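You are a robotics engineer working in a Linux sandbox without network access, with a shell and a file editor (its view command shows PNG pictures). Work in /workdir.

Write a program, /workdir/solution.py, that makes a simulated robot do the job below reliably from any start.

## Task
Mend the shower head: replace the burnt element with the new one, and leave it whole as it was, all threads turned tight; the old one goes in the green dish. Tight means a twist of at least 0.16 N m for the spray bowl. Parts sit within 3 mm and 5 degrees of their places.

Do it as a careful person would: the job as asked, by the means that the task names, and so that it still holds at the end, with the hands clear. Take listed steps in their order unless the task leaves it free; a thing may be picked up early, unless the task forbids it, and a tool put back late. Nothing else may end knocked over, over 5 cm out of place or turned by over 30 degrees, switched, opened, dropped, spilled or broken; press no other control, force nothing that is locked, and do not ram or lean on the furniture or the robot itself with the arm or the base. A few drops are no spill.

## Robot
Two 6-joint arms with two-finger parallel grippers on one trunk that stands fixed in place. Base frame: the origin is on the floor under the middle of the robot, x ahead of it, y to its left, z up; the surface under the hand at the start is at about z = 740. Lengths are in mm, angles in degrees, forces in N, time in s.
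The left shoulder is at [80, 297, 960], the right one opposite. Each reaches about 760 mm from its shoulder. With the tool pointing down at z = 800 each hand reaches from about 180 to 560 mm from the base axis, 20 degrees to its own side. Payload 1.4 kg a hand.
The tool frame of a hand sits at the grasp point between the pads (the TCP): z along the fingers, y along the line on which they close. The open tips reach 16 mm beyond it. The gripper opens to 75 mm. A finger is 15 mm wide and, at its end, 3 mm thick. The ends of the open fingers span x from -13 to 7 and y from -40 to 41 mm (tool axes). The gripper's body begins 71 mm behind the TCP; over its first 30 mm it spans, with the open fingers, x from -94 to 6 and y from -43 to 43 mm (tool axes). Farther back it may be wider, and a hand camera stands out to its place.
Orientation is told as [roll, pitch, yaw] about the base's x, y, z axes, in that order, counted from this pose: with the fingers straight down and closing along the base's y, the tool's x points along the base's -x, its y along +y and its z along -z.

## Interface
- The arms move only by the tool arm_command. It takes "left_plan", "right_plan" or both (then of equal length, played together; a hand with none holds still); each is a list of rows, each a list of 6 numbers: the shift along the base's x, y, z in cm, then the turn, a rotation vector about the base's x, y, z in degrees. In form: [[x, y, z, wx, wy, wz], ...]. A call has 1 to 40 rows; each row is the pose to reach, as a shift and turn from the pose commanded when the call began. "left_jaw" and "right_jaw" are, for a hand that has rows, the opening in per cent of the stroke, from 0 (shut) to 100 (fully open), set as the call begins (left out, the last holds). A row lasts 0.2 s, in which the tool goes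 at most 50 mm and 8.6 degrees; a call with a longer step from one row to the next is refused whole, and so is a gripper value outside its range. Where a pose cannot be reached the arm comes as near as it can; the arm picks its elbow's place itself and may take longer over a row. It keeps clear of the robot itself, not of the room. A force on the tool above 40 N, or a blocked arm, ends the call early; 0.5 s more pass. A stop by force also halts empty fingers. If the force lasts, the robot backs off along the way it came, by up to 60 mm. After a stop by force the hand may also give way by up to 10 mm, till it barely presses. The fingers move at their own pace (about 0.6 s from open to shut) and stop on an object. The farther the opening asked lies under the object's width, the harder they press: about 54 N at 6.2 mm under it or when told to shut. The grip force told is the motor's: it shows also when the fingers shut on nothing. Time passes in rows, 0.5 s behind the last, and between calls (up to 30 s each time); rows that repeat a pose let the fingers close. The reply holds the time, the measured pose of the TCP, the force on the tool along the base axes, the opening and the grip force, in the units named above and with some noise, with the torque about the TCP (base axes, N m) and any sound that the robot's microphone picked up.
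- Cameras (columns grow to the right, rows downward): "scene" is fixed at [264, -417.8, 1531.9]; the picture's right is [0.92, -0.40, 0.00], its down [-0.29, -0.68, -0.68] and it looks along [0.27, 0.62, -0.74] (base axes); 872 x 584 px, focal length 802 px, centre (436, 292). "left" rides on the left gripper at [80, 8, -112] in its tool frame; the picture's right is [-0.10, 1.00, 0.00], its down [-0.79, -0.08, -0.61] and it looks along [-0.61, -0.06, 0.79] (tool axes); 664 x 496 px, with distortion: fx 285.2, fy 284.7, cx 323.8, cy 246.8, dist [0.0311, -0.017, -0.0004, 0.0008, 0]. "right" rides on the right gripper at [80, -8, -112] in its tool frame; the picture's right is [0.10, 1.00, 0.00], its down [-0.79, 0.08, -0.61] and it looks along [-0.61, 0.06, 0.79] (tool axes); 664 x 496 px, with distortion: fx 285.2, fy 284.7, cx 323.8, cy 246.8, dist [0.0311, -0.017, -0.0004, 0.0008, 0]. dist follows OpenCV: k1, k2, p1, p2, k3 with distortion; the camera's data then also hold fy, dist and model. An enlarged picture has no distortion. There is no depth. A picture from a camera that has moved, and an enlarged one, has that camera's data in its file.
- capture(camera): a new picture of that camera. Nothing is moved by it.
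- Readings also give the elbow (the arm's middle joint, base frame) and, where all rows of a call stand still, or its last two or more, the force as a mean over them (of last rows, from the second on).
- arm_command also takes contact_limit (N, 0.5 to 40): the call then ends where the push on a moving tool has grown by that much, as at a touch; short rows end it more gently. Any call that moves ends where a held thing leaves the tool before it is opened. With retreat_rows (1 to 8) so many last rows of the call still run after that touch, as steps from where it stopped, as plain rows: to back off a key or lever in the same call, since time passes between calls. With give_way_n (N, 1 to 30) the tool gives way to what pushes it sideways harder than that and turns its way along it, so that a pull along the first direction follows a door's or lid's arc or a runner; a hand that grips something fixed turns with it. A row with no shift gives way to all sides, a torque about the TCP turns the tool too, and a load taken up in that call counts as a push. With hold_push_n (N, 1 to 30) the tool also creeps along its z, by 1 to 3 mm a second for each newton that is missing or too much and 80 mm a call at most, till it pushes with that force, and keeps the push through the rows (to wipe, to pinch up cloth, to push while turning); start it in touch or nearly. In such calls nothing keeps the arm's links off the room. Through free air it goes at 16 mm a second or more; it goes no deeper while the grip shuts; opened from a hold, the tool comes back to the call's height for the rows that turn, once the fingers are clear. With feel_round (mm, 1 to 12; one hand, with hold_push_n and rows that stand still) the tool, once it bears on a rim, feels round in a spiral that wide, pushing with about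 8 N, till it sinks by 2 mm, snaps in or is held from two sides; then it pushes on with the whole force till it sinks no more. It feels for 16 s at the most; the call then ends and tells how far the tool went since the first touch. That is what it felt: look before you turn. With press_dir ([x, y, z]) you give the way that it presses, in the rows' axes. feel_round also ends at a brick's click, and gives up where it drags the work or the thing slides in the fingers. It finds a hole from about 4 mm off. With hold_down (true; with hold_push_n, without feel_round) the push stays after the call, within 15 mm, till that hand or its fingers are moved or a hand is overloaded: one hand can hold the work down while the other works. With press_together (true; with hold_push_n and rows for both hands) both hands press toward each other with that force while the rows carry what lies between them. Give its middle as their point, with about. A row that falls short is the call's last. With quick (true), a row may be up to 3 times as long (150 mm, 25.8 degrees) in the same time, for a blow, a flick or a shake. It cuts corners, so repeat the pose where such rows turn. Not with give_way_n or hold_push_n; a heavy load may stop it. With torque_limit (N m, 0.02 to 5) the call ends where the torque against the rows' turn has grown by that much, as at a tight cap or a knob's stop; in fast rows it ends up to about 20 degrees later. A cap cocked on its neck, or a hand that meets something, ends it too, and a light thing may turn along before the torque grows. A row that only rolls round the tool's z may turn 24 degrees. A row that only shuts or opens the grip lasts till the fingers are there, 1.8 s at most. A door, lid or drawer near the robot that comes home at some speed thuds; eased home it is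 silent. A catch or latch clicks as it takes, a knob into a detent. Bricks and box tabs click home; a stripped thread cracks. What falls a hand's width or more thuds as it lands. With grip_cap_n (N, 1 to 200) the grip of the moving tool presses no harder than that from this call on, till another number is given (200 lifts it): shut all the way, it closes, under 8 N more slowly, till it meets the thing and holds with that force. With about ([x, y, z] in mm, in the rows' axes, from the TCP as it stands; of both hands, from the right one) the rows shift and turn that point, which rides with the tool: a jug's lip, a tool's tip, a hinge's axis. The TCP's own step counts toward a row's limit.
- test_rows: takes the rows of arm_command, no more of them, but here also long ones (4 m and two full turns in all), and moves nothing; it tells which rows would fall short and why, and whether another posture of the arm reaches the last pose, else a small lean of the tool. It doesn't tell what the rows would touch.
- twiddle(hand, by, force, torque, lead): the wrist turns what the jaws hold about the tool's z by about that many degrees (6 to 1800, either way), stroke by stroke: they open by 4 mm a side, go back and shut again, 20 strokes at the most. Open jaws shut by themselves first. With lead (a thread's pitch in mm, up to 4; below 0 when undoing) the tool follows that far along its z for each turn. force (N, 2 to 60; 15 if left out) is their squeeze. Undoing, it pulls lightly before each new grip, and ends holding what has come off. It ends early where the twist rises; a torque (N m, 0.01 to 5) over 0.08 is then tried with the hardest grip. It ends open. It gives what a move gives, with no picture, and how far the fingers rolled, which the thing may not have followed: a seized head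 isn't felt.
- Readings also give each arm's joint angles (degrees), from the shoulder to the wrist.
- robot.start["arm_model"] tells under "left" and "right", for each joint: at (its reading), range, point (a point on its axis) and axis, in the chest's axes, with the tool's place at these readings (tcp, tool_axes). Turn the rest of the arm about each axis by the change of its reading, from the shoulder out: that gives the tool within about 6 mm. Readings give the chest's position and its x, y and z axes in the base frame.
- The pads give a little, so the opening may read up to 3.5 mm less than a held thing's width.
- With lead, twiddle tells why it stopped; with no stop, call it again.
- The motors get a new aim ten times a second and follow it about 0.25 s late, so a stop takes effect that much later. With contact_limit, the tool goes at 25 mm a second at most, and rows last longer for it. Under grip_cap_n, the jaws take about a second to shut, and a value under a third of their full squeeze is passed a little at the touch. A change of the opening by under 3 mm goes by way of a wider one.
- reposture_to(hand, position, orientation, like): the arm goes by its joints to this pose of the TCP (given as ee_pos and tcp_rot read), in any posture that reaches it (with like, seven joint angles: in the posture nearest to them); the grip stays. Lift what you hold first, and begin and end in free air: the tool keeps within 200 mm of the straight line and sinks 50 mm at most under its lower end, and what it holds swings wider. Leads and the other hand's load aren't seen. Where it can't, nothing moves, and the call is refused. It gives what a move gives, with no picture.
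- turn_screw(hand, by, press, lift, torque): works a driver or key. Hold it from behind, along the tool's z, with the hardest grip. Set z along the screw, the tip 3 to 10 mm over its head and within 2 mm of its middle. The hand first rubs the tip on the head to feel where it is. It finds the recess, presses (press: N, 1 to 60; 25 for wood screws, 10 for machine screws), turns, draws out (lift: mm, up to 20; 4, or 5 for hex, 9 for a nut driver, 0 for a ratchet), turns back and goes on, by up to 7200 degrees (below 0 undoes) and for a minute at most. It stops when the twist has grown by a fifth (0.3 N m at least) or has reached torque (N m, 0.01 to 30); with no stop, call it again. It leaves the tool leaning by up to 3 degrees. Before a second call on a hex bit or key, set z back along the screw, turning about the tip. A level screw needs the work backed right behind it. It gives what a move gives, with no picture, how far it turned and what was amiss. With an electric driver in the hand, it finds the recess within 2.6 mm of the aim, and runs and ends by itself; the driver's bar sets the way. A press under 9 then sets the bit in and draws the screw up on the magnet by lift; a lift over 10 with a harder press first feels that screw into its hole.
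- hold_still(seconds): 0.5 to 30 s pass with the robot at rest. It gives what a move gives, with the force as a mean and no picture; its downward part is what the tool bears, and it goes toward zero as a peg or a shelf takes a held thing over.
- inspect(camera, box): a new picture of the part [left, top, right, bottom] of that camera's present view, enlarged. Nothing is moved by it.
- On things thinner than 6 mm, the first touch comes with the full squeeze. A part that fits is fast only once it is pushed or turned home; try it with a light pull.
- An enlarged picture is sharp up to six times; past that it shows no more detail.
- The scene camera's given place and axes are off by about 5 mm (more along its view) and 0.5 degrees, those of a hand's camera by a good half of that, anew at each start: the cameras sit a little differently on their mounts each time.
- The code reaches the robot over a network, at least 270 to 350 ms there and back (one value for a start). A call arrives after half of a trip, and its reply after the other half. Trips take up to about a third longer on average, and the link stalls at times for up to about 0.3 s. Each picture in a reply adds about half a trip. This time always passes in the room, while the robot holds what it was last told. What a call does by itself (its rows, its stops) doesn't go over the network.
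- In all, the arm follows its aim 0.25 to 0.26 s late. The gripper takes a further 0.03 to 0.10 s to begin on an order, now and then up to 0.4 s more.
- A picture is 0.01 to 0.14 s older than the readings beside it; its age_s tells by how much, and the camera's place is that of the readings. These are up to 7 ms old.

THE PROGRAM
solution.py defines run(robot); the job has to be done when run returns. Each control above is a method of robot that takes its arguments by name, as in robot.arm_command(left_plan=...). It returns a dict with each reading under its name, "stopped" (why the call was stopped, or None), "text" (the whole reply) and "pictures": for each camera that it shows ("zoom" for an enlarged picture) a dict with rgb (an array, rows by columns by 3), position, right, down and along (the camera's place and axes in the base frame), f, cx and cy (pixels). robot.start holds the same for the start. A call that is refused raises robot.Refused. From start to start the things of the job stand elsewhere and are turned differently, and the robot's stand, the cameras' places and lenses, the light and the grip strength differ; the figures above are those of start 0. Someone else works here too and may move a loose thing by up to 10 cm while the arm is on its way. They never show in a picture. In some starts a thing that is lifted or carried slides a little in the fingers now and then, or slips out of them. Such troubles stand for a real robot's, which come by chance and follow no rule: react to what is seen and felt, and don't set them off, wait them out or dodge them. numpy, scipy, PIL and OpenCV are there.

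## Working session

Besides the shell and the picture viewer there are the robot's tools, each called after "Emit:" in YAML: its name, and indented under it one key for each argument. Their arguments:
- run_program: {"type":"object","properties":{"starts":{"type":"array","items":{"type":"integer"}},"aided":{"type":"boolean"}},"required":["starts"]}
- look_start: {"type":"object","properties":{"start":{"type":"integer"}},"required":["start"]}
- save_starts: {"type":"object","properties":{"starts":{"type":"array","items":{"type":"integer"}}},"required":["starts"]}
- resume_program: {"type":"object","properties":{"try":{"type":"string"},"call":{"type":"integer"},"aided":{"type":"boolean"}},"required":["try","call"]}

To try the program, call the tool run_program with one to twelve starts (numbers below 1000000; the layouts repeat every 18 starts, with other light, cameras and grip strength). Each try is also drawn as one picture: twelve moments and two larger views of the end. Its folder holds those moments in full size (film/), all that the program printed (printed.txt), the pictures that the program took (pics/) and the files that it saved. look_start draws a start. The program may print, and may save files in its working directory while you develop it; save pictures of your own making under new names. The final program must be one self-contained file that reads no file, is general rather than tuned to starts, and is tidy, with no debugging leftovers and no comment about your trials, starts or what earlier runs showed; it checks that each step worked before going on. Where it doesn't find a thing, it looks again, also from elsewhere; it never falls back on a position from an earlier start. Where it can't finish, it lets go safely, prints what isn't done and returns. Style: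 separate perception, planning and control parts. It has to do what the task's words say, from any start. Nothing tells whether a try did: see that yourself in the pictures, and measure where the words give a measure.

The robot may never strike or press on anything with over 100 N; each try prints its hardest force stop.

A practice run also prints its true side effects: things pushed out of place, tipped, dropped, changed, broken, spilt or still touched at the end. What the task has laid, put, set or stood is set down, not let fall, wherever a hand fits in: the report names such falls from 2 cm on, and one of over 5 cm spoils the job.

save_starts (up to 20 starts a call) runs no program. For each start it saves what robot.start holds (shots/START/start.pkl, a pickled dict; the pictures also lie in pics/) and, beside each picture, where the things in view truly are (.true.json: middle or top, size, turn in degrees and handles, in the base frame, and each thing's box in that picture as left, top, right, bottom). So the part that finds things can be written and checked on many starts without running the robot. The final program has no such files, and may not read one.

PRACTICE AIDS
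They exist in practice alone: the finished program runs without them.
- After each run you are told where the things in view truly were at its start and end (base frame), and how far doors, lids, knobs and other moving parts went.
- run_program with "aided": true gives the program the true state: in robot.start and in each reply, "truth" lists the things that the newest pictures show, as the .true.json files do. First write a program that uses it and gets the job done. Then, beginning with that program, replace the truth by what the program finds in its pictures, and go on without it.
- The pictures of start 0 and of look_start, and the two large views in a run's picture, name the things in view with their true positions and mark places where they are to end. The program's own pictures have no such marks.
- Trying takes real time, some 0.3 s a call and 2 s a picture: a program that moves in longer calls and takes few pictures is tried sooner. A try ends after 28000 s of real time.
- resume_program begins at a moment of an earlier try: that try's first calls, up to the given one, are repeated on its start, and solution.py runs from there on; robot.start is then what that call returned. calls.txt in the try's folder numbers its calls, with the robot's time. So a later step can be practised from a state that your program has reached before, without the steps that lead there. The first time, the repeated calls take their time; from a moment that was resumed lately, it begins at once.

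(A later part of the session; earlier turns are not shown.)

```bash
cd /workdir/runs/014_start14 && ls | head -80 && cat printed.txt | cut -c1-330
```

```text
calls.txt
film
film.png
fit004_001_BOWL.jpg
fit005_002_shape.jpg
fit006_003_shape.jpg
fit008_004_BOWL.jpg
fit008_005_HOUSING_SIDE.jpg
fit010_006_BOWL.jpg
fit012_007_BOWL.jpg
fit014_008_BOWL.jpg
fit016_009_BOWL.jpg
fit018_010_BOWL.jpg
fit020_011_BOWL.jpg
fit022_012_BOWL.jpg
fit024_013_BOWL.jpg
fit026_014_BOWL.jpg
fit028_015_BOWL.jpg
fit030_016_BOWL.jpg
fit032_017_BOWL.jpg
fit034_018_BOWL.jpg
fit036_019_BOWL.jpg
fit038_020_BOWL.jpg
fit040_021_BOWL.jpg
fit042_022_BOWL.jpg
fit045_023_BOWL.jpg
fit047_024_BOWL.jpg
fit049_025_BOWL.jpg
fit051_026_BOWL.jpg
fit053_027_BOWL.jpg
fit056_028_BOWL.jpg
fit059_029_BOWL.jpg
fit061_030_BOWL.jpg
fit063_031_BOWL.jpg
fit065_032_BOWL.jpg
fit067_033_BOWL.jpg
fit069_034_BOWL.jpg
fit072_035_BOWL.jpg
fit075_036_BOWL.jpg
fit077_037_BOWL.jpg
fit079_038_BOWL.jpg
fit081_039_BOWL.jpg
fit083_040_BOWL.jpg
fit085_041_BOWL.jpg
fit088_042_BOWL.jpg
fit091_043_BOWL.jpg
fit093_044_BOWL.jpg
fit095_045_BOWL.jpg
fit097_046_BOWL.jpg
fit099_047_BOWL.jpg
fit101_048_BOWL.jpg
fit104_049_BOWL.jpg
fit107_050_BOWL.jpg
fit109_051_BOWL.jpg
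fit111_052_BOWL.jpg
fit113_053_BOWL.jpg
fit115_054_BOWL.jpg
fit117_055_BOWL.jpg
fit120_056_BOWL.jpg
fit123_057_BOWL.jpg
fit125_058_BOWL.jpg
fit127_059_BOWL.jpg
fit129_060_BOWL.jpg
fit131_061_BOWL.jpg
fit133_062_BOWL.jpg
fit136_063_BOWL.jpg
fit139_064_BOWL.jpg
fit141_065_BOWL.jpg
fit143_066_BOWL.jpg
fit145_067_BOWL.jpg
fit147_068_BOWL.jpg
fit149_069_BOWL.jpg
fit152_070_BOWL.jpg
fit155_071_BOWL.jpg
fit157_072_BOWL.jpg
fit157_073_HOUSING_SIDE.jpg
pics
printed.txt
solution.py
state_840.txt
[1] t=3.6 arm_ right 14 [-134.2 -353.2  -22.2   -3.1   -4.5  -60.7] {'right_jaw': 100.0} -> p=[163.4, -497.0, 960.3] r=[-0.5, -4.7, -60.7] F=[-0.8, 2.1, -0.5] Tz=-0.06 w=74.9 g=0.0 
[2] t=8.0 arm_ left 17 [-93.4 412.5 -69.2   3.1  -4.2  60.6] {'left_jaw': 100.0} -> p=[162.2, 501.6, 958.4] r=[0.4, -4.7, 60.5] F=[-0.3, -2.1, -0.8] Tz=0.03 w=75.0 g=0.0 
[3] capture {'camera': 'scene'}
[4] inspect {'camera': 'scene', 'box': [301, 231, 604, 434]}
      fit BOWL p=[520.7  23.8 791.2] d=[ 4.9 11.4  3.2] tilt=[-0.2  0.2 57.3] yaw=0.0 share=0.50 n=195
housing [522.9  27.6 752. ] 2.9263157894736844 dish [ 524.2 -234.4  756. ] new [434.5 -99.  752. ] [array([ 642.6, -124.4,  760. ]), array([ 513.5, -121.3,  760. ]), array([622.5,  18. , 760. ]), array([466.8,  34.6, 760. ])]
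[5] inspect {'camera': 'left', 'box': [176, 139, 474, 363]}
      fit shape p=[162.9 500.6 957.8] d=[ 1.  -0.2 -0.9] tilt=[  2.    4.2 -57.1] yaw=-119.5 share=0.95 n=123
True [ 0.2  1.  -0.9]
[6] inspect {'camera': 'right', 'box': [175, 140, 474, 364]}
      fit shape p=[ 163.2 -493.6  962.3] d=[-1.2  3.6  1.6] tilt=[  2.1  -4.2 -57.1] yaw=119.5 share=0.95 n=122
True [-3.6 -0.7  1.9]
[-90.5 -60.5 -30.5  -0.5  29.5]
[7] t=15.9 arm_ right 17 [170.6 402.6  37.7  -7.4 -34.4  93.3] {'right_jaw': 0.0} -> p=[337.6, -98.3, 999.4] r=[-0.2, -36.9, 34.9] F=[-1.4, -1.5, -1.9] Tz=-0.03 w=0.0 g=44.4 
[8] inspect {'camera': 'right', 'box': [207, 63, 431, 231]}
      fit BOWL p=[514.4  23.9 762.3] d=[ -8.5  -3.7 -25.7] tilt=[ 2.8  2.3 57.2] yaw=-0.1 share=0.73 n=246
      dots p=[515.1  24.4 761.5] tilt=[3.2 2.6] yaw=-29.1 share=0.98 n=106
      fit HOUSING_SIDE p=[513.4  23.2 726. ] d=[0.3 0.4 0.4] tilt=[ 3.3  2.6 57.1] yaw=-29.1 share=0.48 n=50
[array([528.8,  35.2, 742.6]), array([528.5,  34.9, 778.1])]
[9] t=23.3 arm_ left 24 [ 360.2 -470.3  -50.2   -9.4  -32.8 -147.8] {'left_jaw': 100.0} -> p=[527.7, 29.0, 909.1] r=[0.7, -30.0, -90.4] F=[-3.7, 2.1, -1.0] Tz=0.04 w=75.0 g=0.1 
[10] inspect {'camera': 'left', 'box': [66, 0, 548, 360]}
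      fit BOWL p=[524.6  35.8 792.3] d=[1.7 8.1 4.3] tilt=[ 0.   1.4 57.3] yaw=-0.0 share=0.81 n=257
      dots p=[524.5  35.2 791.5] tilt=[0. 1.] yaw=-28.8 share=1.00 n=114
[11] t=26.1 arm_ left 3 [ -2.   11.9 -21.3  -1.2   0.4  -0.1] {'left_jaw': 70.66666666666667} -> p=[519.6, 42.5, 884.7] r=[-1.5, -30.6, -89.8] F=[6.8, -3.5, 0.5] Tz=0.05 w=52.8 g=0.0 
[12] inspect {'camera': 'left', 'box': [145, 15, 514, 291]}
      fit BOWL p=[525.9  40.3 792.3] d=[1.3 3.  0.7] tilt=[-0.2  0.6 57.3] yaw=-28.8 share=0.71 n=305
      dots p=[525.9  40.1 791.8] tilt=[-0.2 -0. ] yaw=-28.5 share=0.97 n=102
[13] t=28.7 arm_ left 2 [ 4.2  2.2  5.4 -0.4 -1.1  0.1] {'left_jaw': 70.66666666666667} -> p=[525.1, 44.6, 889.9] r=[0.1, -31.1, -90.7] F=[3.8, -2.8, 0.7] Tz=0.02 w=52.8 g=0.1 
[14] inspect {'camera': 'left', 'box': [137, 9, 503, 282]}
      fit BOWL p=[525.9  40.4 792.5] d=[0.3 0.3 0.7] tilt=[ 0.   0.7 57.3] yaw=-28.5 share=0.71 n=313
      dots p=[525.9  40.3 792.1] tilt=[-0. -0.] yaw=-28.5 share=1.00 n=103
[15] t=31.3 arm_ left 2 [ -0.2   0.2 -10.4   0.   -0.    0.2] {'left_jaw': 86.66666666666667} -> p=[524.1, 44.4, 879.7] r=[-0.1, -31.2, -90.6] F=[7.3, -2.4, 0.0] Tz=0.07 w=65.2 g=0.1 
[16] inspect {'camera': 'left', 'box': [135, 19, 511, 300]}
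      fit BOWL p=[525.6  40.2 792.6] d=[-0.4 -0.1  0.5] tilt=[ 0.1  0.7 57.3] yaw=-28.5 share=0.70 n=287
      dots p=[525.6  40.1 792.2] tilt=[0. 0.] yaw=-28.5 share=1.00 n=102
[17] t=35.2 arm_ left 8 [-2.  -0.5  0.   0.   0.  30. ]  -> p=[522.9, 44.0, 880.2] r=[0.2, -31.4, -62.1] F=[4.4, -1.2, -0.3] Tz=-0.04 w=65.2 g=0.1 
[18] inspect {'camera': 'left', 'box': [123, 13, 517, 307]}
      fit BOWL p=[524.2  36.6 793.3] d=[-1.5 -3.5  1.1] tilt=[-0.4  1.  57.3] yaw=-28.5 share=0.68 n=272
      dots p=[524.3  36.4 792.9] tilt=[-0.2  0.5] yaw=-28.6 share=0.84 n=86
[19] t=38.7 arm_ left 8 [-1.5 -1.4  0.   0.  -0.  30. ]  -> p=[522.6, 42.5, 880.3] r=[0.7, -31.1, -32.2] F=[4.2, -1.7, 0.3] Tz=-0.06 w=65.2 g=0.0 
[20] inspect {'camera': 'left', 'box': [113, 14, 507, 309]}
      fit BOWL p=[524.2  35.8 793.5] d=[ 0.2 -1.3  0.7] tilt=[-0.9  0.8 57.3] yaw=-28.6 share=0.69 n=277
      dots p=[524.3  35.7 793.2] tilt=[-0.5  0.4] yaw=-28.5 share=0.93 n=95
[21] t=42.1 arm_ left 8 [-0.6 -2.   0.   0.  -0.  30. ]  -> p=[525.2, 37.8, 885.4] r=[0.1, -32.2, -1.7] F=[-4.5, 3.1, -1.1] Tz=-0.06 w=65.2 g=0.1 
[22] inspect {'camera': 'left', 'box': [109, 0, 515, 303]}
      fit BOWL p=[523.8  35.8 792.3] d=[ 0.2 -0.5 -0.8] tilt=[-1.   0.1 57.3] yaw=-28.5 share=0.71 n=292
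      dots p=[523.9  35.8 791.9] tilt=[-0.4  0. ] yaw=-28.5 share=1.00 n=104
[23] t=45.9 arm_ left 8 [ 0.5 -2.   0.   0.   0.  30. ]  -> p=[523.7, 36.5, 885.3] r=[0.1, -31.8, 28.2] F=[-4.9, 4.3, -0.6] Tz=-0.06 w=65.2 g=0.1 
[24] inspect {'camera': 'left', 'box': [111, 0, 515, 301]}
      fit BOWL p=[523.9  35.  791.7] d=[ 0.5 -0.8 -0.2] tilt=[-0.9 -0.5 57.3] yaw=-28.5 share=0.76 n=312
      dots p=[524.1  35.1 791.3] tilt=[-0.5 -0.2] yaw=-28.6 share=0.99 n=102
[25] t=48.4 arm_ left 2 [-3.3 -3.8 -6.7 -2.6 -0.2  1.2]  -> p=[517.9, 38.2, 874.4] r=[-0.3, -31.1, 30.2] F=[5.1, -4.2, 0.6] Tz=-0.03 w=65.2 g=0.0 
[26] inspect {'camera': 'left', 'box': [115, 24, 498, 309]}
      fit BOWL p=[523.7  34.2 793.2] d=[ 0.3 -0.6  2. ] tilt=[-0.6 -0.1 57.3] yaw=-28.6 share=0.65 n=258
      dots p=[523.8  34.3 792.8] tilt=[-0.1  0.1] yaw=-28.6 share=0.97 n=97
[27] t=51.0 arm_ left 2 [ 1.9 -5.3  5.7 -2.  -0.6 -0.5]  -> p=[520.2, 31.9, 879.2] r=[-3.1, -30.3, 31.3] F=[4.9, -4.3, 0.2] Tz=0.02 w=65.2 g=0.1 
[28] inspect {'camera': 'left', 'box': [133, 22, 509, 303]}
      fit BOWL p=[523.7  35.6 793.5] d=[0.1 1.  0.7] tilt=[-0.3 -0.3 57.3] yaw=-28.6 share=0.70 n=283
      dots p=[524.   35.8 793.1] tilt=[0.1 0. ] yaw=-28.5 share=0.98 n=100
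[29] t=53.7 arm_ left 2 [ 0.5  2.1  1.2  0.5 -0.1 -0.2]  -> p=[522.1, 30.9, 881.7] r=[-3.6, -30.5, 31.6] F=[-2.8, 1.5, -1.3] Tz=0.02 w=65.2 g=0.1 
[30] inspect {'camera': 'left', 'box': [138, 18, 514, 298]}
      fit BOWL p=[523.8  35.9 793.3] d=[-0.3  0.1  0.2] tilt=[-0.4 -0.4 57.3] yaw=-28.5 share=0.71 n=295
      dots p=[524.1  36.  792.8] tilt=[ 0.  -0.1] yaw=-28.5 share=0.99 n=102
[31] t=56.1 arm_ left 2 [-1.3  3.4 -1.9  0.8  0.4 -0.2]  -> p=[519.8, 33.6, 878.6] r=[-2.8, -30.2, 31.1] F=[5.5, -4.0, 0.9] Tz=0.05 w=65.2 g=0.0 
[32] inspect {'camera': 'left', 'box': [132, 24, 507, 304]}
      fit BOWL p=[524.2  36.5 793.3] d=[0.1 0.6 0.5] tilt=[-0.4 -0.3 57.3] yaw=-28.5 share=0.70 n=278
      dots p=[524.5  36.7 792.8] tilt=[-0. -0.] yaw=-28.5 share=0.99 n=100
[33] t=58.7 arm_ left 2 [ 1.8  1.4  1.6  0.3 -0.3 -0.1]  -> p=[521.3, 35.9, 879.6] r=[-2.7, -30.3, 31.0] F=[3.8, -2.4, -0.1] Tz=0.02 w=65.2 g=0.1 
[34] inspect {'camera': 'left', 'box': [129, 19, 507, 302]}
      fit BOWL p=[525.   37.2 793.3] d=[0.6 0.5 0.4] tilt=[-0.5 -0.3 57.3] yaw=-28.5 share=0.70 n=285
      dots p=[525.2  37.4 792.8] tilt=[-0. -0.] yaw=-28.4 share=0.99 n=102
[35] t=62.6 arm_ left 8 [ -0.5   2.    0.    0.   -0.  -30. ]  -> p=[521.4, 39.3, 879.8] r=[-2.1, -30.3, 1.1] F=[5.1, -3.1, -0.4] Tz=0.07 w=65.2 g=0.1 
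[36] inspect {'camera': 'left', 'box': [120, 16, 513, 309]}
      fit BOWL p=[523.7  37.6 793.7] d=[-1.4  0.2  0.9] tilt=[-0.2  0.3 57.3] yaw=-28.4 share=0.73 n=296
      dots p=[524.   37.6 793.3] tilt=[0.4 0.2] yaw=-28.3 share=1.00 n=102
[37] t=66.5 arm_ left 8 [  0.6   2.    0.   -0.    0.  -30. ]  -> p=[522.2, 40.4, 880.1] r=[-2.5, -30.5, -28.6] F=[3.9, -3.0, 0.8] Tz=0.04 w=65.2 g=0.0 
[38] inspect {'camera': 'left', 'box': [122, 15, 517, 309]}
      fit BOWL p=[523.9  38.7 793.5] d=[-0.8  0.8  0.2] tilt=[ 0.1  0.3 57.3] yaw=-28.3 share=0.69 n=283
      dots p=[524.   38.6 793.2] tilt=[ 0.5 -0.1] yaw=-28.4 share=0.95 n=99
[39] t=70.3 arm_ left 8 [  1.5   1.4   0.    0.   -0.  -30. ]  -> p=[526.5, 40.6, 885.7] r=[-2.3, -31.3, -58.9] F=[-5.1, 2.2, -1.2] Tz=0.04 w=65.2 g=0.0 
[40] inspect {'camera': 'left', 'box': [119, 2, 515, 298]}
      fit BOWL p=[524.   40.4 791.7] d=[-0.8  1.9 -1.5] tilt=[ 0.3  0.1 57.3] yaw=-28.4 share=0.73 n=306
      dots p=[524.   40.4 791.3] tilt=[ 0.6 -0.5] yaw=-28.4 share=0.84 n=87
[41] t=74.2 arm_ left 8 [  2.    0.5   0.   -0.   -0.  -30. ]  -> p=[529.0, 41.1, 885.0] r=[-1.9, -30.8, -89.0] F=[-6.4, 2.4, -0.7] Tz=0.03 w=65.2 g=0.1 
[42] inspect {'camera': 'left', 'box': [118, 2, 511, 296]}
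      fit BOWL p=[525.2  40.8 791. ] d=[ 0.2  1.2 -0.3] tilt=[ 0.3  0.2 57.3] yaw=-28.4 share=0.73 n=305
      dots p=[525.2  40.7 790.6] tilt=[ 0.2 -0.5] yaw=-28.5 share=0.99 n=103
[0. 0. 0.] [0. 0. 0.]
[-2.8 -3.7  0.2] [-0.5  0.9 30.8]
[-3.3 -4.6  0.4] [-1.6  1.4 61. ]
[-5.6 -3.2 -5.8] [-1.1  2.  90.8]
[-3.7 -4.2 -6.5] [ -1.9   2.5 120.8]
[0. 0. 0.] [0. 0. 0.]
[-1.5 -0.9 -0.4] [ -0.1  -0.4 -30.2]
[-1.6  0.5 -0.3] [  0.7  -0.8 -60.4]
[-4.3  3.1 -7.6] [  1.5  -0.1 -90.2]
[-3.5  2.7 -7.3] [   1.7   -1.  -120.4]
[43] t=77.0 hold left   {'seconds': 0.5} -> p=[527.7, 41.6, 884.9] r=[-2.2, -30.7, -89.0] F=[-5.8, 2.1, -0.4] Tz=0.04 w=65.2 g=0.1 
=== checkpoint rehearsed at call 43
[44] t=78.5 arm_ left 3 [ -2.1   2.3 -18.9  -0.2  -1.9  -0.4] {'left_jaw': 66.66666666666667} -> p=[517.6, 46.8, 863.9] r=[-2.9, -30.4, -89.2] F=[3.8, -1.0, 4.9] Tz=0.05 w=49.8 g=0.1 
[45] inspect {'camera': 'left', 'box': [146, 40, 530, 327]}
      fit BOWL p=[525.9  40.3 791.2] d=[0.4 0.4 0.6] tilt=[-0.1  0.4 57.3] yaw=-28.5 share=0.63 n=224
      dots p=[526.   39.8 790.7] tilt=[-0.1  0. ] yaw=-28.5 share=0.97 n=86
[46] t=81.1 arm_ left 2 [ 7.4 -2.3  2.6 -0.6 -2.4  0.2] {'left_jaw': 66.66666666666667} -> p=[527.8, 42.7, 864.3] r=[0.5, -31.6, -91.1] F=[5.1, -2.5, -0.6] Tz=0.03 w=49.9 g=0.2 
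[47] inspect {'camera': 'left', 'box': [120, 33, 512, 326]}
      fit BOWL p=[526.3  39.9 792.5] d=[0.4 0.1 1.9] tilt=[ 0.2  0.6 57.3] yaw=-28.5 share=0.64 n=231
      dots p=[526.3  40.  792.1] tilt=[-0.1  0.1] yaw=-28.5 share=0.98 n=84
[48] t=83.7 arm_ left 2 [-5.1  2.6  3.   0.8  0.9  0.4] {'left_jaw': 66.66666666666667} -> p=[528.5, 42.9, 867.4] r=[1.2, -31.6, -91.4] F=[5.9, -2.0, 0.1] Tz=-0.01 w=49.9 g=0.1 
[49] inspect {'camera': 'left', 'box': [120, 31, 510, 323]}
      fit BOWL p=[525.5  39.9 792.6] d=[-0.6 -0.1  0.4] tilt=[ 0.2  0.9 57.3] yaw=-28.5 share=0.65 n=239
      dots p=[525.6  40.  792.1] tilt=[ 0.1 -0. ] yaw=-28.5 share=0.96 n=87
[50] t=86.2 arm_ left 2 [-4.   1.3  0.   0.5  1.   0.3] {'left_jaw': 66.66666666666667} -> p=[524.1, 44.0, 869.8] r=[0.3, -30.9, -91.1] F=[-2.3, 0.8, -1.4] Tz=-0.03 w=49.9 g=0.1 
[51] inspect {'camera': 'left', 'box': [130, 31, 515, 318]}
      fit BOWL p=[524.5  38.1 791.8] d=[-1.2 -1.9 -0.2] tilt=[ 0.1  0.8 57.3] yaw=-28.5 share=0.63 n=238
      dots p=[524.6  38.  791.3] tilt=[ 0. -0.] yaw=-28.7 share=1.00 n=86
[52] t=88.7 arm_ left 2 [-0.3 -1.5 -2.8 -0.2  0.3  0.4] {'left_jaw': 66.66666666666667} -> p=[521.7, 44.5, 866.0] r=[-0.5, -30.7, -90.2] F=[0.5, -0.8, 0.1] Tz=-0.05 w=49.9 g=0.1 
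[53] inspect {'camera': 'left', 'box': [136, 39, 518, 324]}
      fit BOWL p=[524.5  38.1 791.7] d=[-0.1  0.1  0.4] tilt=[ 0.1  0.9 57.3] yaw=-28.7 share=0.62 n=230
      dots p=[524.6  38.  791.2] tilt=[0. 0.] yaw=-28.7 share=0.95 n=81
      TRUE [('spray bowl', [525.0, 40.0, 824.0], -90.0, 0), ('shower housing', [557.0, 40.0, 774.0], -90.0, 0)]
STROKE 0 [524.6  38.  791.2] -28.707390220827698
[54] t=92.4 arm_ left 2 [0. 0. 0. 0. 0. 0.] {'grip_cap_n': 40.0, 'left_jaw': 0.0} -> p=[523.0, 42.8, 868.5] r=[-0.3, -30.9, -90.3] F=[-6.4, 3.3, -0.2] Tz=0.0 w=32.8 g=34.8 
[55] t=98.7 arm_ left 26 [ -7.2  -9.9  -5.5  -1.9   2.5 120.8]  -> p=[519.1, 35.0, 869.3] r=[-3.4, -31.0, 31.4] F=[-4.3, 2.9, 6.7] Tz=-0.07 w=32.8 g=34.3 
[56] inspect {'camera': 'left', 'box': [127, 29, 520, 323]}
      fit BOWL p=[525.4  35.  791.9] d=[ 0.3 -1.9 -0.3] tilt=[-2.3  1.  57.2] yaw=91.5 share=0.73 n=252
      dots p=[525.4  35.1 791.4] tilt=[-1.7  1.3] yaw=91.4 share=1.00 n=90
      TRUE [('spray bowl', [525.0, 41.0, 825.0], 30.0, 1), ('shower housing', [556.0, 41.0, 775.0], -90.0, 1)]
[57] t=101.5 arm_ left 2 [0. 0. 0. 0. 0. 0.] {'left_jaw': 69.33333333333333} -> p=[517.2, 35.3, 864.3] r=[-2.9, -30.4, 32.1] F=[-0.9, 2.4, 1.4] Tz=0.01 w=51.7 g=0.0 
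[58] t=107.5 arm_ left 26 [  -0.1    8.7   -7.3    1.7   -1.  -120.4]  -> p=[523.9, 34.1, 862.2] r=[1.4, -32.1, -89.6] F=[-3.7, 0.8, 3.8] Tz=0.06 w=51.6 g=0.0 
[59] inspect {'camera': 'left', 'box': [108, 17, 531, 333]}
      fit BOWL p=[524.3  41.3 790.3] d=[-0.3  3.3 -0.9] tilt=[ 0.2  0.7 57.3] yaw=-28.7 share=0.72 n=264
      dots p=[524.3  41.3 789.8] tilt=[ 0.2 -0.1] yaw=-41.3 share=0.98 n=88
[60] t=110.6 arm_ left 2 [-0.2 11.2  3.1  1.2  1.3 -1.4] {'left_jaw': 66.66666666666667} -> p=[521.6, 47.0, 862.1] r=[-0.5, -30.4, -90.7] F=[-4.1, 1.1, 0.0] Tz=-0.01 w=50.4 g=0.3 
[61] inspect {'camera': 'left', 'box': [134, 40, 520, 329]}
      fit BOWL p=[524.9  41.2 790.5] d=[0.3 0.  0.8] tilt=[ 0.2  0.5 57.3] yaw=-41.3 share=0.65 n=240
      dots p=[525.   41.2 790.1] tilt=[ 0.  -0.1] yaw=-48.5 share=0.96 n=77
[62] t=113.1 arm_ left 2 [ 2.3 -1.5  3.5 -0.4 -0.2  0.4] {'left_jaw': 66.66666666666667} -> p=[519.7, 49.2, 863.1] r=[-1.5, -29.8, -90.0] F=[-6.3, 1.3, -0.2] Tz=-0.02 w=50.6 g=0.6 
[63] inspect {'camera': 'left', 'box': [142, 44, 522, 328]}
      fit BOWL p=[525.8  40.5 790.9] d=[ 0.8 -0.5  0.9] tilt=[ 0.   0.7 57.3] yaw=-48.5 share=0.67 n=246
      dots p=[525.9  40.5 790.5] tilt=[-0.2  0.1] yaw=-48.4 share=0.98 n=80
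[64] t=115.7 arm_ left 2 [ 4.8 -4.3  2.9 -1.1 -1.2  0.3] {'left_jaw': 66.66666666666667} -> p=[520.6, 49.5, 863.8] r=[-1.4, -30.0, -90.0] F=[-4.6, 1.9, -1.0] Tz=-0.01 w=50.6 g=0.0 
< truncated lines 222-276 >
...nspect {'camera': 'left', 'box': [115, 20, 535, 334]}
      fit BOWL p=[523.8  41.1 791.4] d=[-0.2  4.  -1.2] tilt=[ 0.3  0.7 57.3] yaw=-73.0 share=0.70 n=255
      dots p=[523.8  41.  790.9] tilt=[ 0.3 -0.1] yaw=-85.5 share=1.00 n=88
[92] t=170.5 arm_ left 2 [ 2.5 11.   3.1  0.6  1.  -1.4] {'left_jaw': 66.66666666666667} -> p=[521.9, 46.8, 863.1] r=[-0.7, -30.6, -90.3] F=[-5.3, 1.0, 0.6] Tz=0.05 w=49.7 g=0.4 
[93] inspect {'camera': 'left', 'box': [133, 41, 519, 329]}
      fit BOWL p=[524.7  41.7 791.4] d=[0.6 0.7 0.5] tilt=[ 0.1  0.3 57.3] yaw=-85.5 share=0.62 n=225
      dots p=[524.8  41.3 790.8] tilt=[-0.  -0.1] yaw=-87.9 share=0.97 n=76
[94] t=173.0 arm_ left 2 [ 1.8 -1.5  3.4 -0.3 -0.4  0.2] {'left_jaw': 66.66666666666667} -> p=[519.3, 48.8, 864.7] r=[-1.7, -30.0, -89.9] F=[-7.1, 2.1, -0.3] Tz=0.01 w=49.6 g=0.1 
[95] inspect {'camera': 'left', 'box': [142, 42, 523, 326]}
      fit BOWL p=[525.   40.9 791.9] d=[ 0.2 -0.2  1.1] tilt=[ 0.   0.5 57.3] yaw=-87.9 share=0.63 n=230
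      dots p=[525.1  40.5 791.3] tilt=[-0.1  0.1] yaw=-87.9 share=0.98 n=80
[96] t=175.5 arm_ left 2 [ 4.5 -3.9  1.7 -0.9 -1.4  0.2] {'left_jaw': 66.66666666666667} -> p=[518.8, 48.2, 864.2] r=[-1.1, -30.3, -90.2] F=[4.2, -1.5, 4.3] Tz=-0.01 w=49.5 g=0.0 
[97] inspect {'camera': 'left', 'box': [143, 43, 524, 328]}
      fit BOWL p=[525.   39.9 792.3] d=[ 0.1 -0.6  1.1] tilt=[ 0.   0.4 57.3] yaw=-87.9 share=0.62 n=227
      dots p=[525.1  39.4 791.8] tilt=[-0.1  0. ] yaw=-88.0 share=0.99 n=80
[98] t=178.0 arm_ left 2 [ 5.1 -4.3  3.2 -0.7 -0.9  0.2] {'left_jaw': 66.66666666666667} -> p=[528.0, 42.6, 867.9] r=[1.0, -31.1, -91.2] F=[1.7, -0.1, 1.0] Tz=-0.04 w=49.7 g=0.1 
[99] inspect {'camera': 'left', 'box': [120, 32, 508, 322]}
      fit BOWL p=[523.8  38.1 792.2] d=[-1.2 -1.4  0.4] tilt=[ 0.3  0.6 57.3] yaw=-88.0 share=0.66 n=242
      dots p=[523.9  38.1 791.7] tilt=[0.1 0.1] yaw=-88.1 share=0.98 n=87
[100] t=180.5 arm_ left 2 [-5.1 -0.2 -0.8  0.   0.9  0.3] {'left_jaw': 66.66666666666667} -> p=[524.7, 42.1, 865.7] r=[0.3, -31.0, -90.3] F=[-0.5, -0.1, -1.6] Tz=-0.03 w=49.7 g=0.1 
[101] inspect {'camera': 'left', 'box': [124, 35, 513, 325]}
      fit BOWL p=[523.4  37.3 792.9] d=[-0.5 -0.9  1.2] tilt=[ 0.1  1.  57.3] yaw=-88.1 share=0.62 n=231
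      dots p=[523.5  37.4 792.3] tilt=[-0.  0.] yaw=-88.2 share=0.99 n=80
      TRUE [('spray bowl', [525.0, 40.0, 825.0], 31.0, 0), ('shower housing', [556.0, 40.0, 774.0], -90.0, 0)]
STROKE 3 [523.5  37.4 792.3] -88.18059838143738
[102] t=183.7 arm_ left 2 [0. 0. 0. 0. 0. 0.] {'grip_cap_n': 40.0, 'left_jaw': 0.0} -> p=[522.6, 41.9, 866.7] r=[-0.2, -31.0, -90.0] F=[0.1, 0.6, 0.7] Tz=0.03 w=33.0 g=33.3 
[103] t=189.8 arm_ left 26 [ -7.2  -9.9  -5.5  -1.9   2.5 120.8]  -> p=[519.3, 33.4, 867.1] r=[-2.9, -31.1, 31.0] F=[-3.6, 2.9, 4.6] Tz=-0.1 w=33.0 g=33.7 
[104] inspect {'camera': 'left', 'box': [124, 32, 521, 328]}
      fit BOWL p=[524.6  34.5 793.6] d=[-1.  -1.6  0.3] tilt=[-2.4  0.7 57.2] yaw=31.7 share=0.66 n=223
      dots p=[524.6  34.5 793.1] tilt=[-1.7  1. ] yaw=31.7 share=1.00 n=89
      TRUE [('spray bowl', [524.0, 41.0, 826.0], 150.0, 0), ('shower housing', [556.0, 41.0, 775.0], -90.0, 0)]
[105] t=192.2 arm_ left 2 [0. 0. 0. 0. 0. 0.] {'left_jaw': 69.33333333333333} -> p=[518.7, 34.4, 864.9] r=[-3.0, -30.8, 31.8] F=[2.2, -2.0, 5.3] Tz=-0.01 w=51.8 g=0.1 
[106] t=198.3 arm_ left 26 [  -0.1    8.7   -7.3    1.7   -1.  -120.4]  -> p=[524.6, 31.5, 863.1] r=[1.5, -32.6, -89.7] F=[-4.0, 0.4, 4.5] Tz=0.05 w=51.8 g=0.1 
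[107] inspect {'camera': 'left', 'box': [101, 13, 530, 334]}
      fit BOWL p=[523.3  41.6 791.3] d=[-0.2  4.2 -1.1] tilt=[ 0.3  0.6 57.3] yaw=-88.2 share=0.68 n=247
      dots p=[523.3  41.7 790.7] tilt=[ 0.2 -0.3] yaw=-104.0 share=0.98 n=91
[108] t=200.6 arm_ left 2 [-1.8 14.2  2.9  1.8  1.6 -1.4] {'left_jaw': 66.66666666666667} -> p=[520.9, 46.0, 862.8] r=[-0.6, -30.6, -90.7] F=[-5.1, 0.5, 1.3] Tz=0.0 w=49.5 g=0.3 
[109] inspect {'camera': 'left', 'box': [132, 38, 521, 329]}
      fit BOWL p=[524.1  42.1 791.3] d=[0.5 0.8 0.6] tilt=[ 0.3  0.4 57.3] yaw=-104.0 share=0.60 n=221
      dots p=[524.1  42.2 790.9] tilt=[ 0.  -0.1] yaw=-116.6 share=0.99 n=79
[110] t=203.0 arm_ left 2 [ 2.4 -0.3  3.4 -0.3 -0.2  0.6] {'left_jaw': 66.66666666666667} -> p=[520.4, 48.3, 863.4] r=[-1.0, -30.1, -90.4] F=[-6.2, 1.5, -0.1] Tz=-0.01 w=49.5 g=0.0 
[111] inspect {'camera': 'left', 'box': [136, 41, 521, 328]}
      fit BOWL p=[525.1  41.  791.9] d=[ 1. -1.  1.] tilt=[ 0.1  0.7 57.3] yaw=-116.6 share=0.55 n=203
      dots p=[525.2  41.1 791.4] tilt=[-0.2  0.2] yaw=-116.1 share=0.97 n=77
[112] t=205.4 arm_ left 2 [ 3.8 -3.9  3.1 -1.  -0.9  0.4] {'left_jaw': 66.66666666666667} -> p=[520.8, 49.2, 864.4] r=[-1.2, -30.2, -90.0] F=[-5.8, 1.7, -0.9] Tz=-0.07 w=49.5 g=0.1 
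[113] inspect {'camera': 'left', 'box': [140, 43, 520, 328]}
      fit BOWL p=[525.2  40.6 792.1] d=[ 0.2 -0.7  0.7] tilt=[ 0.2  0.6 57.3] yaw=-116.1 share=0.57 n=210
      dots p=[525.3  40.6 791.6] tilt=[-0.1  0.1] yaw=-116.1 share=0.99 n=79
[114] t=207.7 arm_ left 2 [ 3.3 -4.3  2.8 -0.8 -0.9  0.1] {'left_jaw': 66.66666666666667} -> p=[521.4, 47.8, 864.7] r=[-1.2, -30.3, -89.5] F=[-2.0, 1.2, -0.6] Tz=-0.03 w=49.5 g=0.1 
[115] inspect {'camera': 'left', 'box': [138, 42, 520, 327]}
      fit BOWL p=[524.8  39.3 793.1] d=[-0.4 -1.4  1.5] tilt=[ 0.2  0.7 57.3] yaw=-116.1 share=0.60 n=218
      dots p=[524.9  39.4 792.6] tilt=[-0.1  0.1] yaw=-116.2 share=0.99 n=79
[116] t=210.2 arm_ left 2 [ 2.4 -3.9  3.1 -0.7 -1.  -0.4] {'left_jaw': 66.66666666666667} -> p=[524.5, 44.9, 866.6] r=[-0.1, -30.8, -90.2] F=[-2.3, 0.6, -1.0] Tz=-0.01 w=49.5 g=0.0 
[117] inspect {'camera': 'left', 'box': [129, 38, 514, 326]}
      fit BOWL p=[524.3  38.  793.3] d=[-0.5 -1.5  0.7] tilt=[ 0.1  1.1 57.3] yaw=-116.2 share=0.59 n=216
      dots p=[524.3  38.1 792.7] tilt=[-0.1  0.1] yaw=-116.4 share=1.00 n=82
      TRUE [('spray bowl', [524.0, 41.0, 825.0], 62.0, 0), ('shower housing', [556.0, 41.0, 774.0], -90.0, 0)]
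STROKE 4 [524.2  38.2 792.7] -116.38947359051512
[118] t=213.8 arm_ left 2 [0. 0. 0. 0. 0. 0.] {'grip_cap_n': 40.0, 'left_jaw': 0.0} -> p=[524.5, 45.0, 868.6] r=[-0.2, -31.0, -90.1] F=[-7.2, 3.2, -0.2] Tz=-0.01 w=33.3 g=34.5 
[119] t=219.9 arm_ left 26 [ -7.2  -9.9  -5.5  -1.9   2.5 120.8]  -> p=[519.5, 34.4, 868.8] r=[-2.2, -30.8, 30.5] F=[-5.0, 2.5, 4.7] Tz=-0.09 w=33.3 g=33.7 
[120] inspect {'camera': 'left', 'box': [126, 35, 516, 326]}
      fit BOWL p=[525.8  36.  793.2] d=[-1.4 -1.2  0.1] tilt=[-2.1  0.4 57.3] yaw=3.2 share=0.70 n=240
      dots p=[525.8  36.  792.7] tilt=[-1.4  0.7] yaw=3.3 share=1.00 n=88
      TRUE [('spray bowl', [525.0, 40.0, 826.0], -178.0, 0), ('shower housing', [556.0, 40.0, 775.0], -90.0, 0)]
[121] t=222.5 arm_ left 2 [0. 0. 0. 0. 0. 0.] {'left_jaw': 69.33333333333333} -> p=[520.0, 33.8, 866.2] r=[-2.2, -30.5, 31.5] F=[-1.9, 1.4, 1.6] Tz=0.0 w=52.2 g=0.1 
[122] t=228.6 arm_ left 26 [  -0.1    8.7   -7.3    1.7   -1.  -120.4]  -> p=[524.2, 33.7, 863.8] r=[1.8, -32.4, -90.2] F=[-3.9, 0.7, 2.9] Tz=0.06 w=52.1 g=0.1 
[123] inspect {'camera': 'left', 'box': [105, 16, 530, 333]}
      fit BOWL p=[524.1  41.4 792. ] d=[-0.1  3.3 -0.7] tilt=[ 0.3  0.7 57.3] yaw=-116.4 share=0.68 n=246
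      dots p=[524.1  41.4 791.5] tilt=[ 0.2 -0.2] yaw=-129.7 share=0.98 n=89
[124] t=231.5 arm_ left 2 [-0.6 11.6  2.8  1.6  1.8 -1.1] {'left_jaw': 66.66666666666667} -> p=[522.6, 46.9, 863.6] r=[-0.4, -30.5, -90.7] F=[-1.3, -0.7, 1.7] Tz=0.01 w=49.6 g=0.0 
[125] inspect {'camera': 'left', 'box': [132, 41, 518, 329]}
      fit BOWL p=[524.8  41.3 792. ] d=[0.4 0.1 0.5] tilt=[ 0.2  0.5 57.3] yaw=-129.7 share=0.66 n=240
      dots p=[524.8  41.3 791.5] tilt=[ 0.  -0.1] yaw=-134.0 share=0.96 n=78
[126] t=233.8 arm_ left 2 [ 1.2 -1.5  3.5 -0.3 -0.2  0.4] {'left_jaw': 66.66666666666667} -> p=[519.9, 50.4, 865.4] r=[-1.7, -29.3, -89.9] F=[-7.0, 2.9, -1.1] Tz=0.04 w=49.6 g=0.1 
[127] inspect {'camera': 'left', 'box': [144, 46, 520, 327]}
      fit BOWL p=[525.5  40.5 792.7] d=[ 0.6 -0.6  1.2] tilt=[ 0.   0.8 57.3] yaw=-134.0 share=0.67 n=244
      dots p=[525.5  40.5 792. ] tilt=[-0.1  0.1] yaw=-133.8 share=0.99 n=80
[128] t=236.1 arm_ left 2 [ 4.5 -5.7  2.  -1.6 -1.5  0.2] {'left_jaw': 66.66666666666667} -> p=[519.1, 49.0, 864.7] r=[-1.4, -29.7, -89.8] F=[4.4, 0.5, 5.1] Tz=0.03 w=49.3 g=0.1 
[129] inspect {'camera': 'left', 'box': [144, 45, 524, 329]}
      fit BOWL p=[525.2  39.  793.2] d=[-0.2 -1.7  1.2] tilt=[ 0.2  0.9 57.3] yaw=-133.9 share=0.67 n=243
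      dots p=[525.3  39.1 792.5] tilt=[-0.   0.2] yaw=-134.4 share=0.99 n=79
[130] t=238.4 arm_ left 2 [ 4.9 -5.7  3.2 -1.3 -1.1 -0. ] {'left_jaw': 66.66666666666667} -> p=[528.2, 42.7, 866.7] r=[0.9, -31.3, -91.0] F=[1.7, -0.7, 0.9] Tz=-0.01 w=49.6 g=0.0 
[131] inspect {'camera': 'left', 'box': [119, 34, 509, 325]}
      fit BOWL p=[524.4  38.1 793.2] d=[-0.9 -1.2  0.8] tilt=[ 0.3  0.6 57.3] yaw=-134.4 share=0.65 n=233
      dots p=[524.4  38.2 792.8] tilt=[-0.  0.] yaw=-134.6 share=1.00 n=87
[132] t=240.9 arm_ left 2 [-5.4  0.5  1.2  0.2  1.   0.2] {'left_jaw': 66.66666666666667} -> p=[525.1, 42.0, 867.5] r=[0.8, -31.3, -91.0] F=[-2.4, 1.4, -1.1] Tz=-0.03 w=49.6 g=0.0 
[133] inspect {'camera': 'left', 'box': [124, 34, 513, 324]}
      fit BOWL p=[523.7  37.5 793.4] d=[-0.7 -0.7  0.6] tilt=[ 0.2  0.5 57.3] yaw=-134.6 share=0.68 n=250
      dots p=[523.7  37.5 792.9] tilt=[0. 0.] yaw=-134.7 share=0.98 n=82
      TRUE [('spray bowl', [525.0, 40.0, 826.0], 104.0, 0), ('shower housing', [556.0, 40.0, 774.0], -90.0, 0)]
STROKE 5 [523.8  37.5 792.9] -134.68412933986303
[134] t=244.8 arm_ left 2 [0. 0. 0. 0. 0. 0.] {'grip_cap_n': 40.0, 'left_jaw': 0.0} -> p=[523.5, 43.1, 867.4] r=[0.0, -31.2, -90.3] F=[-7.4, 1.9, -0.2] Tz=0.0 w=33.1 g=33.6 
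[135] t=250.9 arm_ left 26 [ -7.2  -9.9  -5.5  -1.9   2.5 120.8]  -> p=[518.9, 33.1, 867.8] r=[-2.6, -31.6, 30.7] F=[-3.3, 4.9, 2.7] Tz=-0.02 w=33.1 g=33.8 
[136] inspect {'camera': 'left', 'box': [124, 34, 518, 328]}
      fit BOWL p=[524.6  33.9 794.3] d=[-1.7 -1.6  0.5] tilt=[-2.4  0.8 57.2] yaw=-14.9 share=0.74 n=249
      dots p=[524.5  33.9 793.9] tilt=[-1.7  1.1] yaw=-14.8 share=1.00 n=89
      TRUE [('spray bowl', [524.0, 40.0, 827.0], -136.0, 0), ('shower housing', [556.0, 40.0, 775.0], -90.0, 0)]
[137] t=253.5 arm_ left 2 [0. 0. 0. 0. 0. 0.] {'left_jaw': 69.33333333333333} -> p=[518.6, 32.8, 865.7] r=[-2.9, -31.3, 32.1] F=[-4.1, 3.3, 0.5] Tz=-0.07 w=51.9 g=0.1 
[138] t=259.6 arm_ left 26 [  -0.1    8.7   -7.3    1.7   -1.  -120.4]  -> p=[523.0, 31.5, 863.7] r=[0.9, -33.1, -89.8] F=[-4.3, 0.9, 4.8] Tz=0.07 w=51.9 g=0.2 
[139] inspect {'camera': 'left', 'box': [104, 12, 535, 334]}
      fit BOWL p=[524.   41.2 791.9] d=[ 0.3  3.7 -1. ] tilt=[ 0.1  0.6 57.3] yaw=-134.7 share=0.64 n=231
      dots p=[524.   41.2 791.4] tilt=[ 0.2 -0.2] yaw=-147.5 share=0.98 n=88
[140] t=261.9 arm_ left 2 [ 0.1 13.4  3.2  2.2  1.1 -1.1] {'left_jaw': 66.66666666666667} -> p=[520.6, 46.5, 863.8] r=[-0.5, -30.5, -90.5] F=[-5.7, 0.6, 1.1] Tz=0.01 w=49.9 g=0.2 
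[141] inspect {'camera': 'left', 'box': [135, 39, 521, 328]}
      fit BOWL p=[524.7  40.9 792.2] d=[0.4 0.  0.8] tilt=[ 0.   0.9 57.3] yaw=-147.5 share=0.63 n=230
      dots p=[524.7  41.1 791.7] tilt=[-0.  -0.1] yaw=-152.5 share=0.99 n=81
[142] t=264.1 arm_ left 2 [ 3.1 -1.4  3.4 -0.4 -0.3  0.3] {'left_jaw': 66.66666666666667} -> p=[519.9, 48.8, 864.6] r=[-1.1, -29.6, -90.1] F=[-6.3, 1.7, -0.9] Tz=-0.01 w=49.9 g=0.1 
[143] inspect {'camera': 'left', 'box': [141, 44, 521, 328]}
      fit BOWL p=[525.4  40.3 792.9] d=[ 0.7 -0.7  1.2] tilt=[-0.   0.7 57.3] yaw=-152.5 share=0.64 n=233
      dots p=[525.4  40.3 792.3] tilt=[-0.1  0.1] yaw=-152.5 share=0.99 n=80
[144] t=266.4 arm_ left 2 [ 4.  -4.2  3.1 -1.4 -0.9  0.2] {'left_jaw': 66.66666666666667} -> p=[522.3, 50.1, 865.4] r=[-0.9, -29.7, -90.0] F=[-2.6, 0.7, 0.2] Tz=-0.03 w=49.9 g=0.0 
[145] inspect {'camera': 'left', 'box': [140, 48, 516, 328]}
      fit BOWL p=[525.3  39.5 793.3] d=[ 0. -1.  1.] tilt=[-0.1  0.8 57.3] yaw=-152.5 share=0.59 n=214
      dots p=[525.3  39.6 792.7] tilt=[-0.   0.1] yaw=-152.5 share=0.99 n=78
[146] t=269.2 arm_ left 2 [ 1.7 -5.9  2.8 -1.4 -0.7 -0.1] {'left_jaw': 66.66666666666667} -> p=[524.6, 44.6, 865.8] r=[-0.2, -31.0, -90.6] F=[4.8, -1.9, 1.1] Tz=-0.03 w=49.9 g=0.0 
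[147] inspect {'camera': 'left', 'box': [128, 38, 516, 327]}
      fit BOWL p=[524.2  37.6 794.2] d=[-1.  -2.2  1.5] tilt=[-0.1  0.7 57.3] yaw=-152.5 share=0.61 n=224
      dots p=[524.2  37.7 793.7] tilt=[-0.   0.1] yaw=-152.8 share=0.98 n=80
[148] t=271.4 arm_ left 2 [-1.2 -2.2  3.5 -0.1 -0.1  0.1] {'left_jaw': 66.66666666666667} -> p=[522.4, 42.2, 868.4] r=[-0.2, -31.1, -90.4] F=[6.7, -2.2, -0.4] Tz=0.0 w=49.9 g=0.2 
[149] inspect {'camera': 'left', 'box': [130, 35, 518, 324]}
      fit BOWL p=[523.7  37.3 794.7] d=[-0.4 -0.5  1. ] tilt=[ 0.   0.6 57.3] yaw=-152.8 share=0.62 n=229
      dots p=[523.8  37.2 794.2] tilt=[-0.  0.] yaw=-152.8 share=0.99 n=85
      TRUE [('spray bowl', [524.0, 40.0, 826.0], 146.0, 0), ('shower housing', [556.0, 40.0, 774.0], -90.0, 0)]
STROKE 6 [523.7  37.2 794.2] -152.84344340392138
[150] t=274.8 arm_ left 2 [0. 0. 0. 0. 0. 0.] {'grip_cap_n': 40.0, 'left_jaw': 0.0} -> p=[522.4, 42.0, 868.8] r=[-0.3, -31.1, -90.1] F=[-4.7, 2.2, 0.3] Tz=-0.01 w=33.0 g=34.3 
[151] t=280.8 arm_ left 26 [ -7.2  -9.9  -5.5  -1.9   2.5 120.8]  -> p=[517.9, 31.0, 868.7] r=[-2.8, -31.2, 31.3] F=[-2.8, 4.8, 0.7] Tz=-0.05 w=33.0 g=34.1 
[152] inspect {'camera': 'left', 'box': [125, 32, 521, 328]}
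      fit BOWL p=[524.   32.9 795.2] d=[ 0.3 -1.3  0.7] tilt=[-2.7 -0.  57.2] yaw=-32.7 share=0.71 n=241
      dots p=[524.   32.9 794.7] tilt=[-2.   0.4] yaw=-32.6 share=1.00 n=87
      TRUE [('spray bowl', [524.0, 40.0, 827.0], -94.0, 1), ('shower housing', [556.0, 40.0, 775.0], -89.0, 1)]
[153] t=283.2 arm_ left 2 [0. 0. 0. 0. 0. 0.] {'left_jaw': 69.33333333333333} -> p=[516.9, 30.6, 868.0] r=[-2.8, -31.0, 32.0] F=[-4.4, 4.1, -0.3] Tz=-0.04 w=51.8 g=0.1 
[154] t=289.3 arm_ left 26 [  -0.1    8.7   -7.3    1.7   -1.  -120.4]  -> p=[522.1, 33.0, 864.8] r=[1.0, -32.1, -89.7] F=[-4.3, 0.3, 2.3] Tz=0.02 w=51.8 g=0.1 
[155] inspect {'camera': 'left', 'box': [109, 17, 534, 334]}
      fit BOWL p=[523.8  40.5 793.1] d=[ 0.1  3.3 -1.1] tilt=[ 0.4  0.4 57.3] yaw=-152.8 share=0.68 n=248
      dots p=[523.9  40.5 792.7] tilt=[ 0.2 -0.1] yaw=-142.0 share=0.98 n=89
[156] t=291.7 hold left   {'seconds': 0.5} -> p=[521.9, 33.1, 864.8] r=[1.0, -32.1, -89.9] F=[-4.1, 1.8, 2.5] Tz=0.06 w=51.8 g=0.0 
=== checkpoint 840 at call 156
[157] inspect {'camera': 'right', 'box': [238, 72, 401, 194]}
      fit BOWL p=[529.3  33.  781.6] d=[ 0.4 -2.2 -4. ] tilt=[-0.7 -0.3 57.3] yaw=-0.0 share=0.55 n=253
      dots p=[529.3  33.1 781.2] tilt=[-0.2  0. ] yaw=-22.9 share=0.82 n=86
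      fit HOUSING_SIDE p=[530.7  34.1 741.5] d=[1.2 1.  3.3] tilt=[ 0.3  0.3 57.3] yaw=-22.9 share=0.61 n=114
[array([531.9,  35.3, 743. ]), array([530.3,  34.2, 782.7])]
```

```bash
cd /workdir/runs/014_start14 && head -8 calls.txt | cut -c1-200; sed -n 40,48p calls.txt | cut -c1-200; tail -3 calls.txt | cut -c1-200; ls *.txt; cat ../../kin.py | head -60; cat ../../dev/ik.py; cat ../../dev/pv.py
```

```text
1 3.6 s arm_command
2 8.0 s arm_command
3 8.3 s capture
4 8.8 s inspect
5 10.0 s inspect
6 10.9 s inspect
7 15.9 s arm_command
8 16.2 s inspect
40 70.6 s inspect
41 74.2 s arm_command
42 74.5 s inspect
43 77.0 s hold_still
44 78.5 s arm_command
45 78.9 s inspect
46 81.1 s arm_command
47 81.4 s inspect
48 83.7 s arm_command
155 289.6 s inspect
156 291.7 s hold_still
157 292.1 s inspect
calls.txt
printed.txt
state_840.txt
state_rehearsed.txt
import numpy as np, pickle
from scipy.spatial.transform import Rotation as Rot
from scipy.optimize import least_squares
R0=np.diag([-1.,1,-1])
class Kin:
    def __init__(s,m,chest=(0,0,960)):
        idx=[i for i in range(7) if np.linalg.norm(m['axis'][i])>0.5]
        s.idx=idx
        s.at=np.array(m['at'])[idx]; s.rng=np.array(m['range'])[idx]
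        s.pt=np.array(m['point'])[idx]+chest; s.ax=np.array(m['axis'])[idx]
        s.ax/=np.linalg.norm(s.ax,axis=1)[:,None]
        s.tcp=np.array(m['tcp'])+chest; s.R=np.array(m['tool_axes']).T
    def fk(s,q):
        R=np.eye(3);t=np.zeros(3)
        for i in range(6):
            Ri=Rot.from_rotvec(s.ax[i]*np.radians(q[i]-s.at[i])).as_matrix()
            ti=s.pt[i]-Ri@s.pt[i]
            t=R@ti+t;R=R@Ri
        return R@s.tcp+t,R@s.R
    def ik(s,p,R,q0=None):
        def f(q):
            a,B=s.fk(q)
            return np.r_[a-p,Rot.from_matrix(B@R.T).as_rotvec()*300]
        q0=s.at if q0 is None else q0
        r=least_squares(f,np.clip(q0,s.rng[:,0]+1e-3,s.rng[:,1]-1e-3),bounds=(s.rng[:,0],s.rng[:,1]))
        return r.x,np.linalg.norm(r.fun)
def Rz(a): return Rot.from_euler('z',a,degrees=True).as_matrix()
if __name__=='__main__':
    d=pickle.load(open('shots/0/start.pkl','rb'))
    for h in ('left','right'):
        k=Kin(d['arm_model'][h])
        print(h,np.linalg.norm(np.diff(k.pt,axis=0),axis=1))
        for xy in [(525,240),(525,190),(525,140),(525,90),(525,40),(475,140),(475,240),(610,122),(579,16),(560,0),(525,-225),(525,-125),(525,-25)]:
            for z in (780,850,920):
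                ok=[]
                for yaw in range(-180,180,10):
                    q0=k.at.copy(); 
                    best=None
                    q0[5]=np.clip(k.at[5]+(yaw if h=='left' else -yaw),-117,117)
                    q,e=k.ik(np.array([*xy,z]),Rz(yaw)@R0,q0)
                    ok.append('#' if e<0.5 else ('+' if e<5 else '.'))
                print(h,xy,z,''.join(ok[:18]),''.join(ok[18:]))
def ori(yaw,lean=0,roll=0): return Rz(yaw)@Ry(-lean)@R0@Rz(roll)
def ik(side,p,R):
    """returns slack of reach (mm), wrist pitch, wrist yaw, roll (deg), joint points"""
    base=np.array([60,300. if side=='left' else -300.,960])
    W=np.asarray(p)+R@[-43.9,0,-166.3]
    az=np.arctan2(W[1]-base[1],W[0]-base[0]); u=np.array([np.cos(az),np.sin(az),0]); v=np.array([-u[1],u[0],0])
    z=R[:,2]; yawj=np.degrees(np.arcsin(z@v)); d=z-(z@v)*v; d/=np.linalg.norm(d)
    P=W-73.7*d; S=base+20*u; L=np.linalg.norm(P-S)
    slack=516.2-L; Lc=min(L,516.1)
    el=np.arctan2(P[2]-S[2],(P-S)@u)
    a1=np.arccos((264**2+Lc**2-252.2**2)/(2*264*Lc)); a2=np.arccos((252.2**2+Lc**2-264**2)/(2*252.2*Lc))
    pitch=np.degrees(el-a2-np.arctan2(d[2],d@u))-14.15
    y0=v-(v@z)*z; y0/=np.linalg.norm(y0); roll=np.degrees(np.arctan2(np.cross(y0,R[:,1])@z,y0@R[:,1]))
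    E=S+264*(np.cos(el+a1)*u+[0,0,np.sin(el+a1)])
    return slack,pitch,yawj,roll,(S,E,P,W)
import json, pickle, glob, time, sys, os
from PIL import Image
for _f in ('a_geometry','b_models','b_parts','c_view','d_find'): exec(open(f'/workdir/src/{_f}.py').read())
np.set_printoptions(precision=2,suppress=True,linewidth=170)
def loadpic(f):
    c=json.load(open(f.replace('.png','.json')))
    for k in ('position','right','down','along','dist'):
        if k in c: c[k]=np.array(c[k],float)
    c['rgb']=np.array(Image.open(f).convert('RGB'))
    return c
def overlay(view,items,others=(),im=None):
    im=view.rgb.copy() if im is None else im
    for shape,pose in items:
        p,px,n,sg=visible_edges(view,shape,pose,others)
        if not len(p): continue
        o,c=nearest_edges(view,px,n,sg,2.5)
        for u,oo,cc in zip(px,o,c):
            cv2.circle(im,tuple(np.round(u*16).astype(int).tolist()),14,(0,255,0) if abs(oo)<1.2 and cc>.05 else (255,0,255),-1,cv2.LINE_AA,4)
    return im
def sheet(ims,out='/workdir/pics/m.png',cols=3,w=600):
    ims=[cv2.resize(i,(w,int(i.shape[0]*w/i.shape[1])),interpolation=cv2.INTER_AREA) for i in ims]
    h=max(i.shape[0] for i in ims); rows=(len(ims)+cols-1)//cols
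    W=np.zeros((rows*h,cols*w,3),np.uint8)
    for k,i in enumerate(ims): W[(k//cols)*h:(k//cols)*h+i.shape[0],(k%cols)*w:(k%cols+1)*w]=i
    Image.fromarray(W).save(out)
def tool_of(r,h='left'):
    return Pose(r[h+'_ee_pos'],Rotation.from_euler('xyz',r[h+'_tcp_rot'],degrees=True).as_matrix()@FINGERS_DOWN)
def shot(k): return pickle.load(open(f'/workdir/shots/{k}/start.pkl','rb'))
def logof(run):
    return {e[0]:e for e in pickle.load(open(f'/workdir/runs/{run}/log.pkl','rb'))}
```

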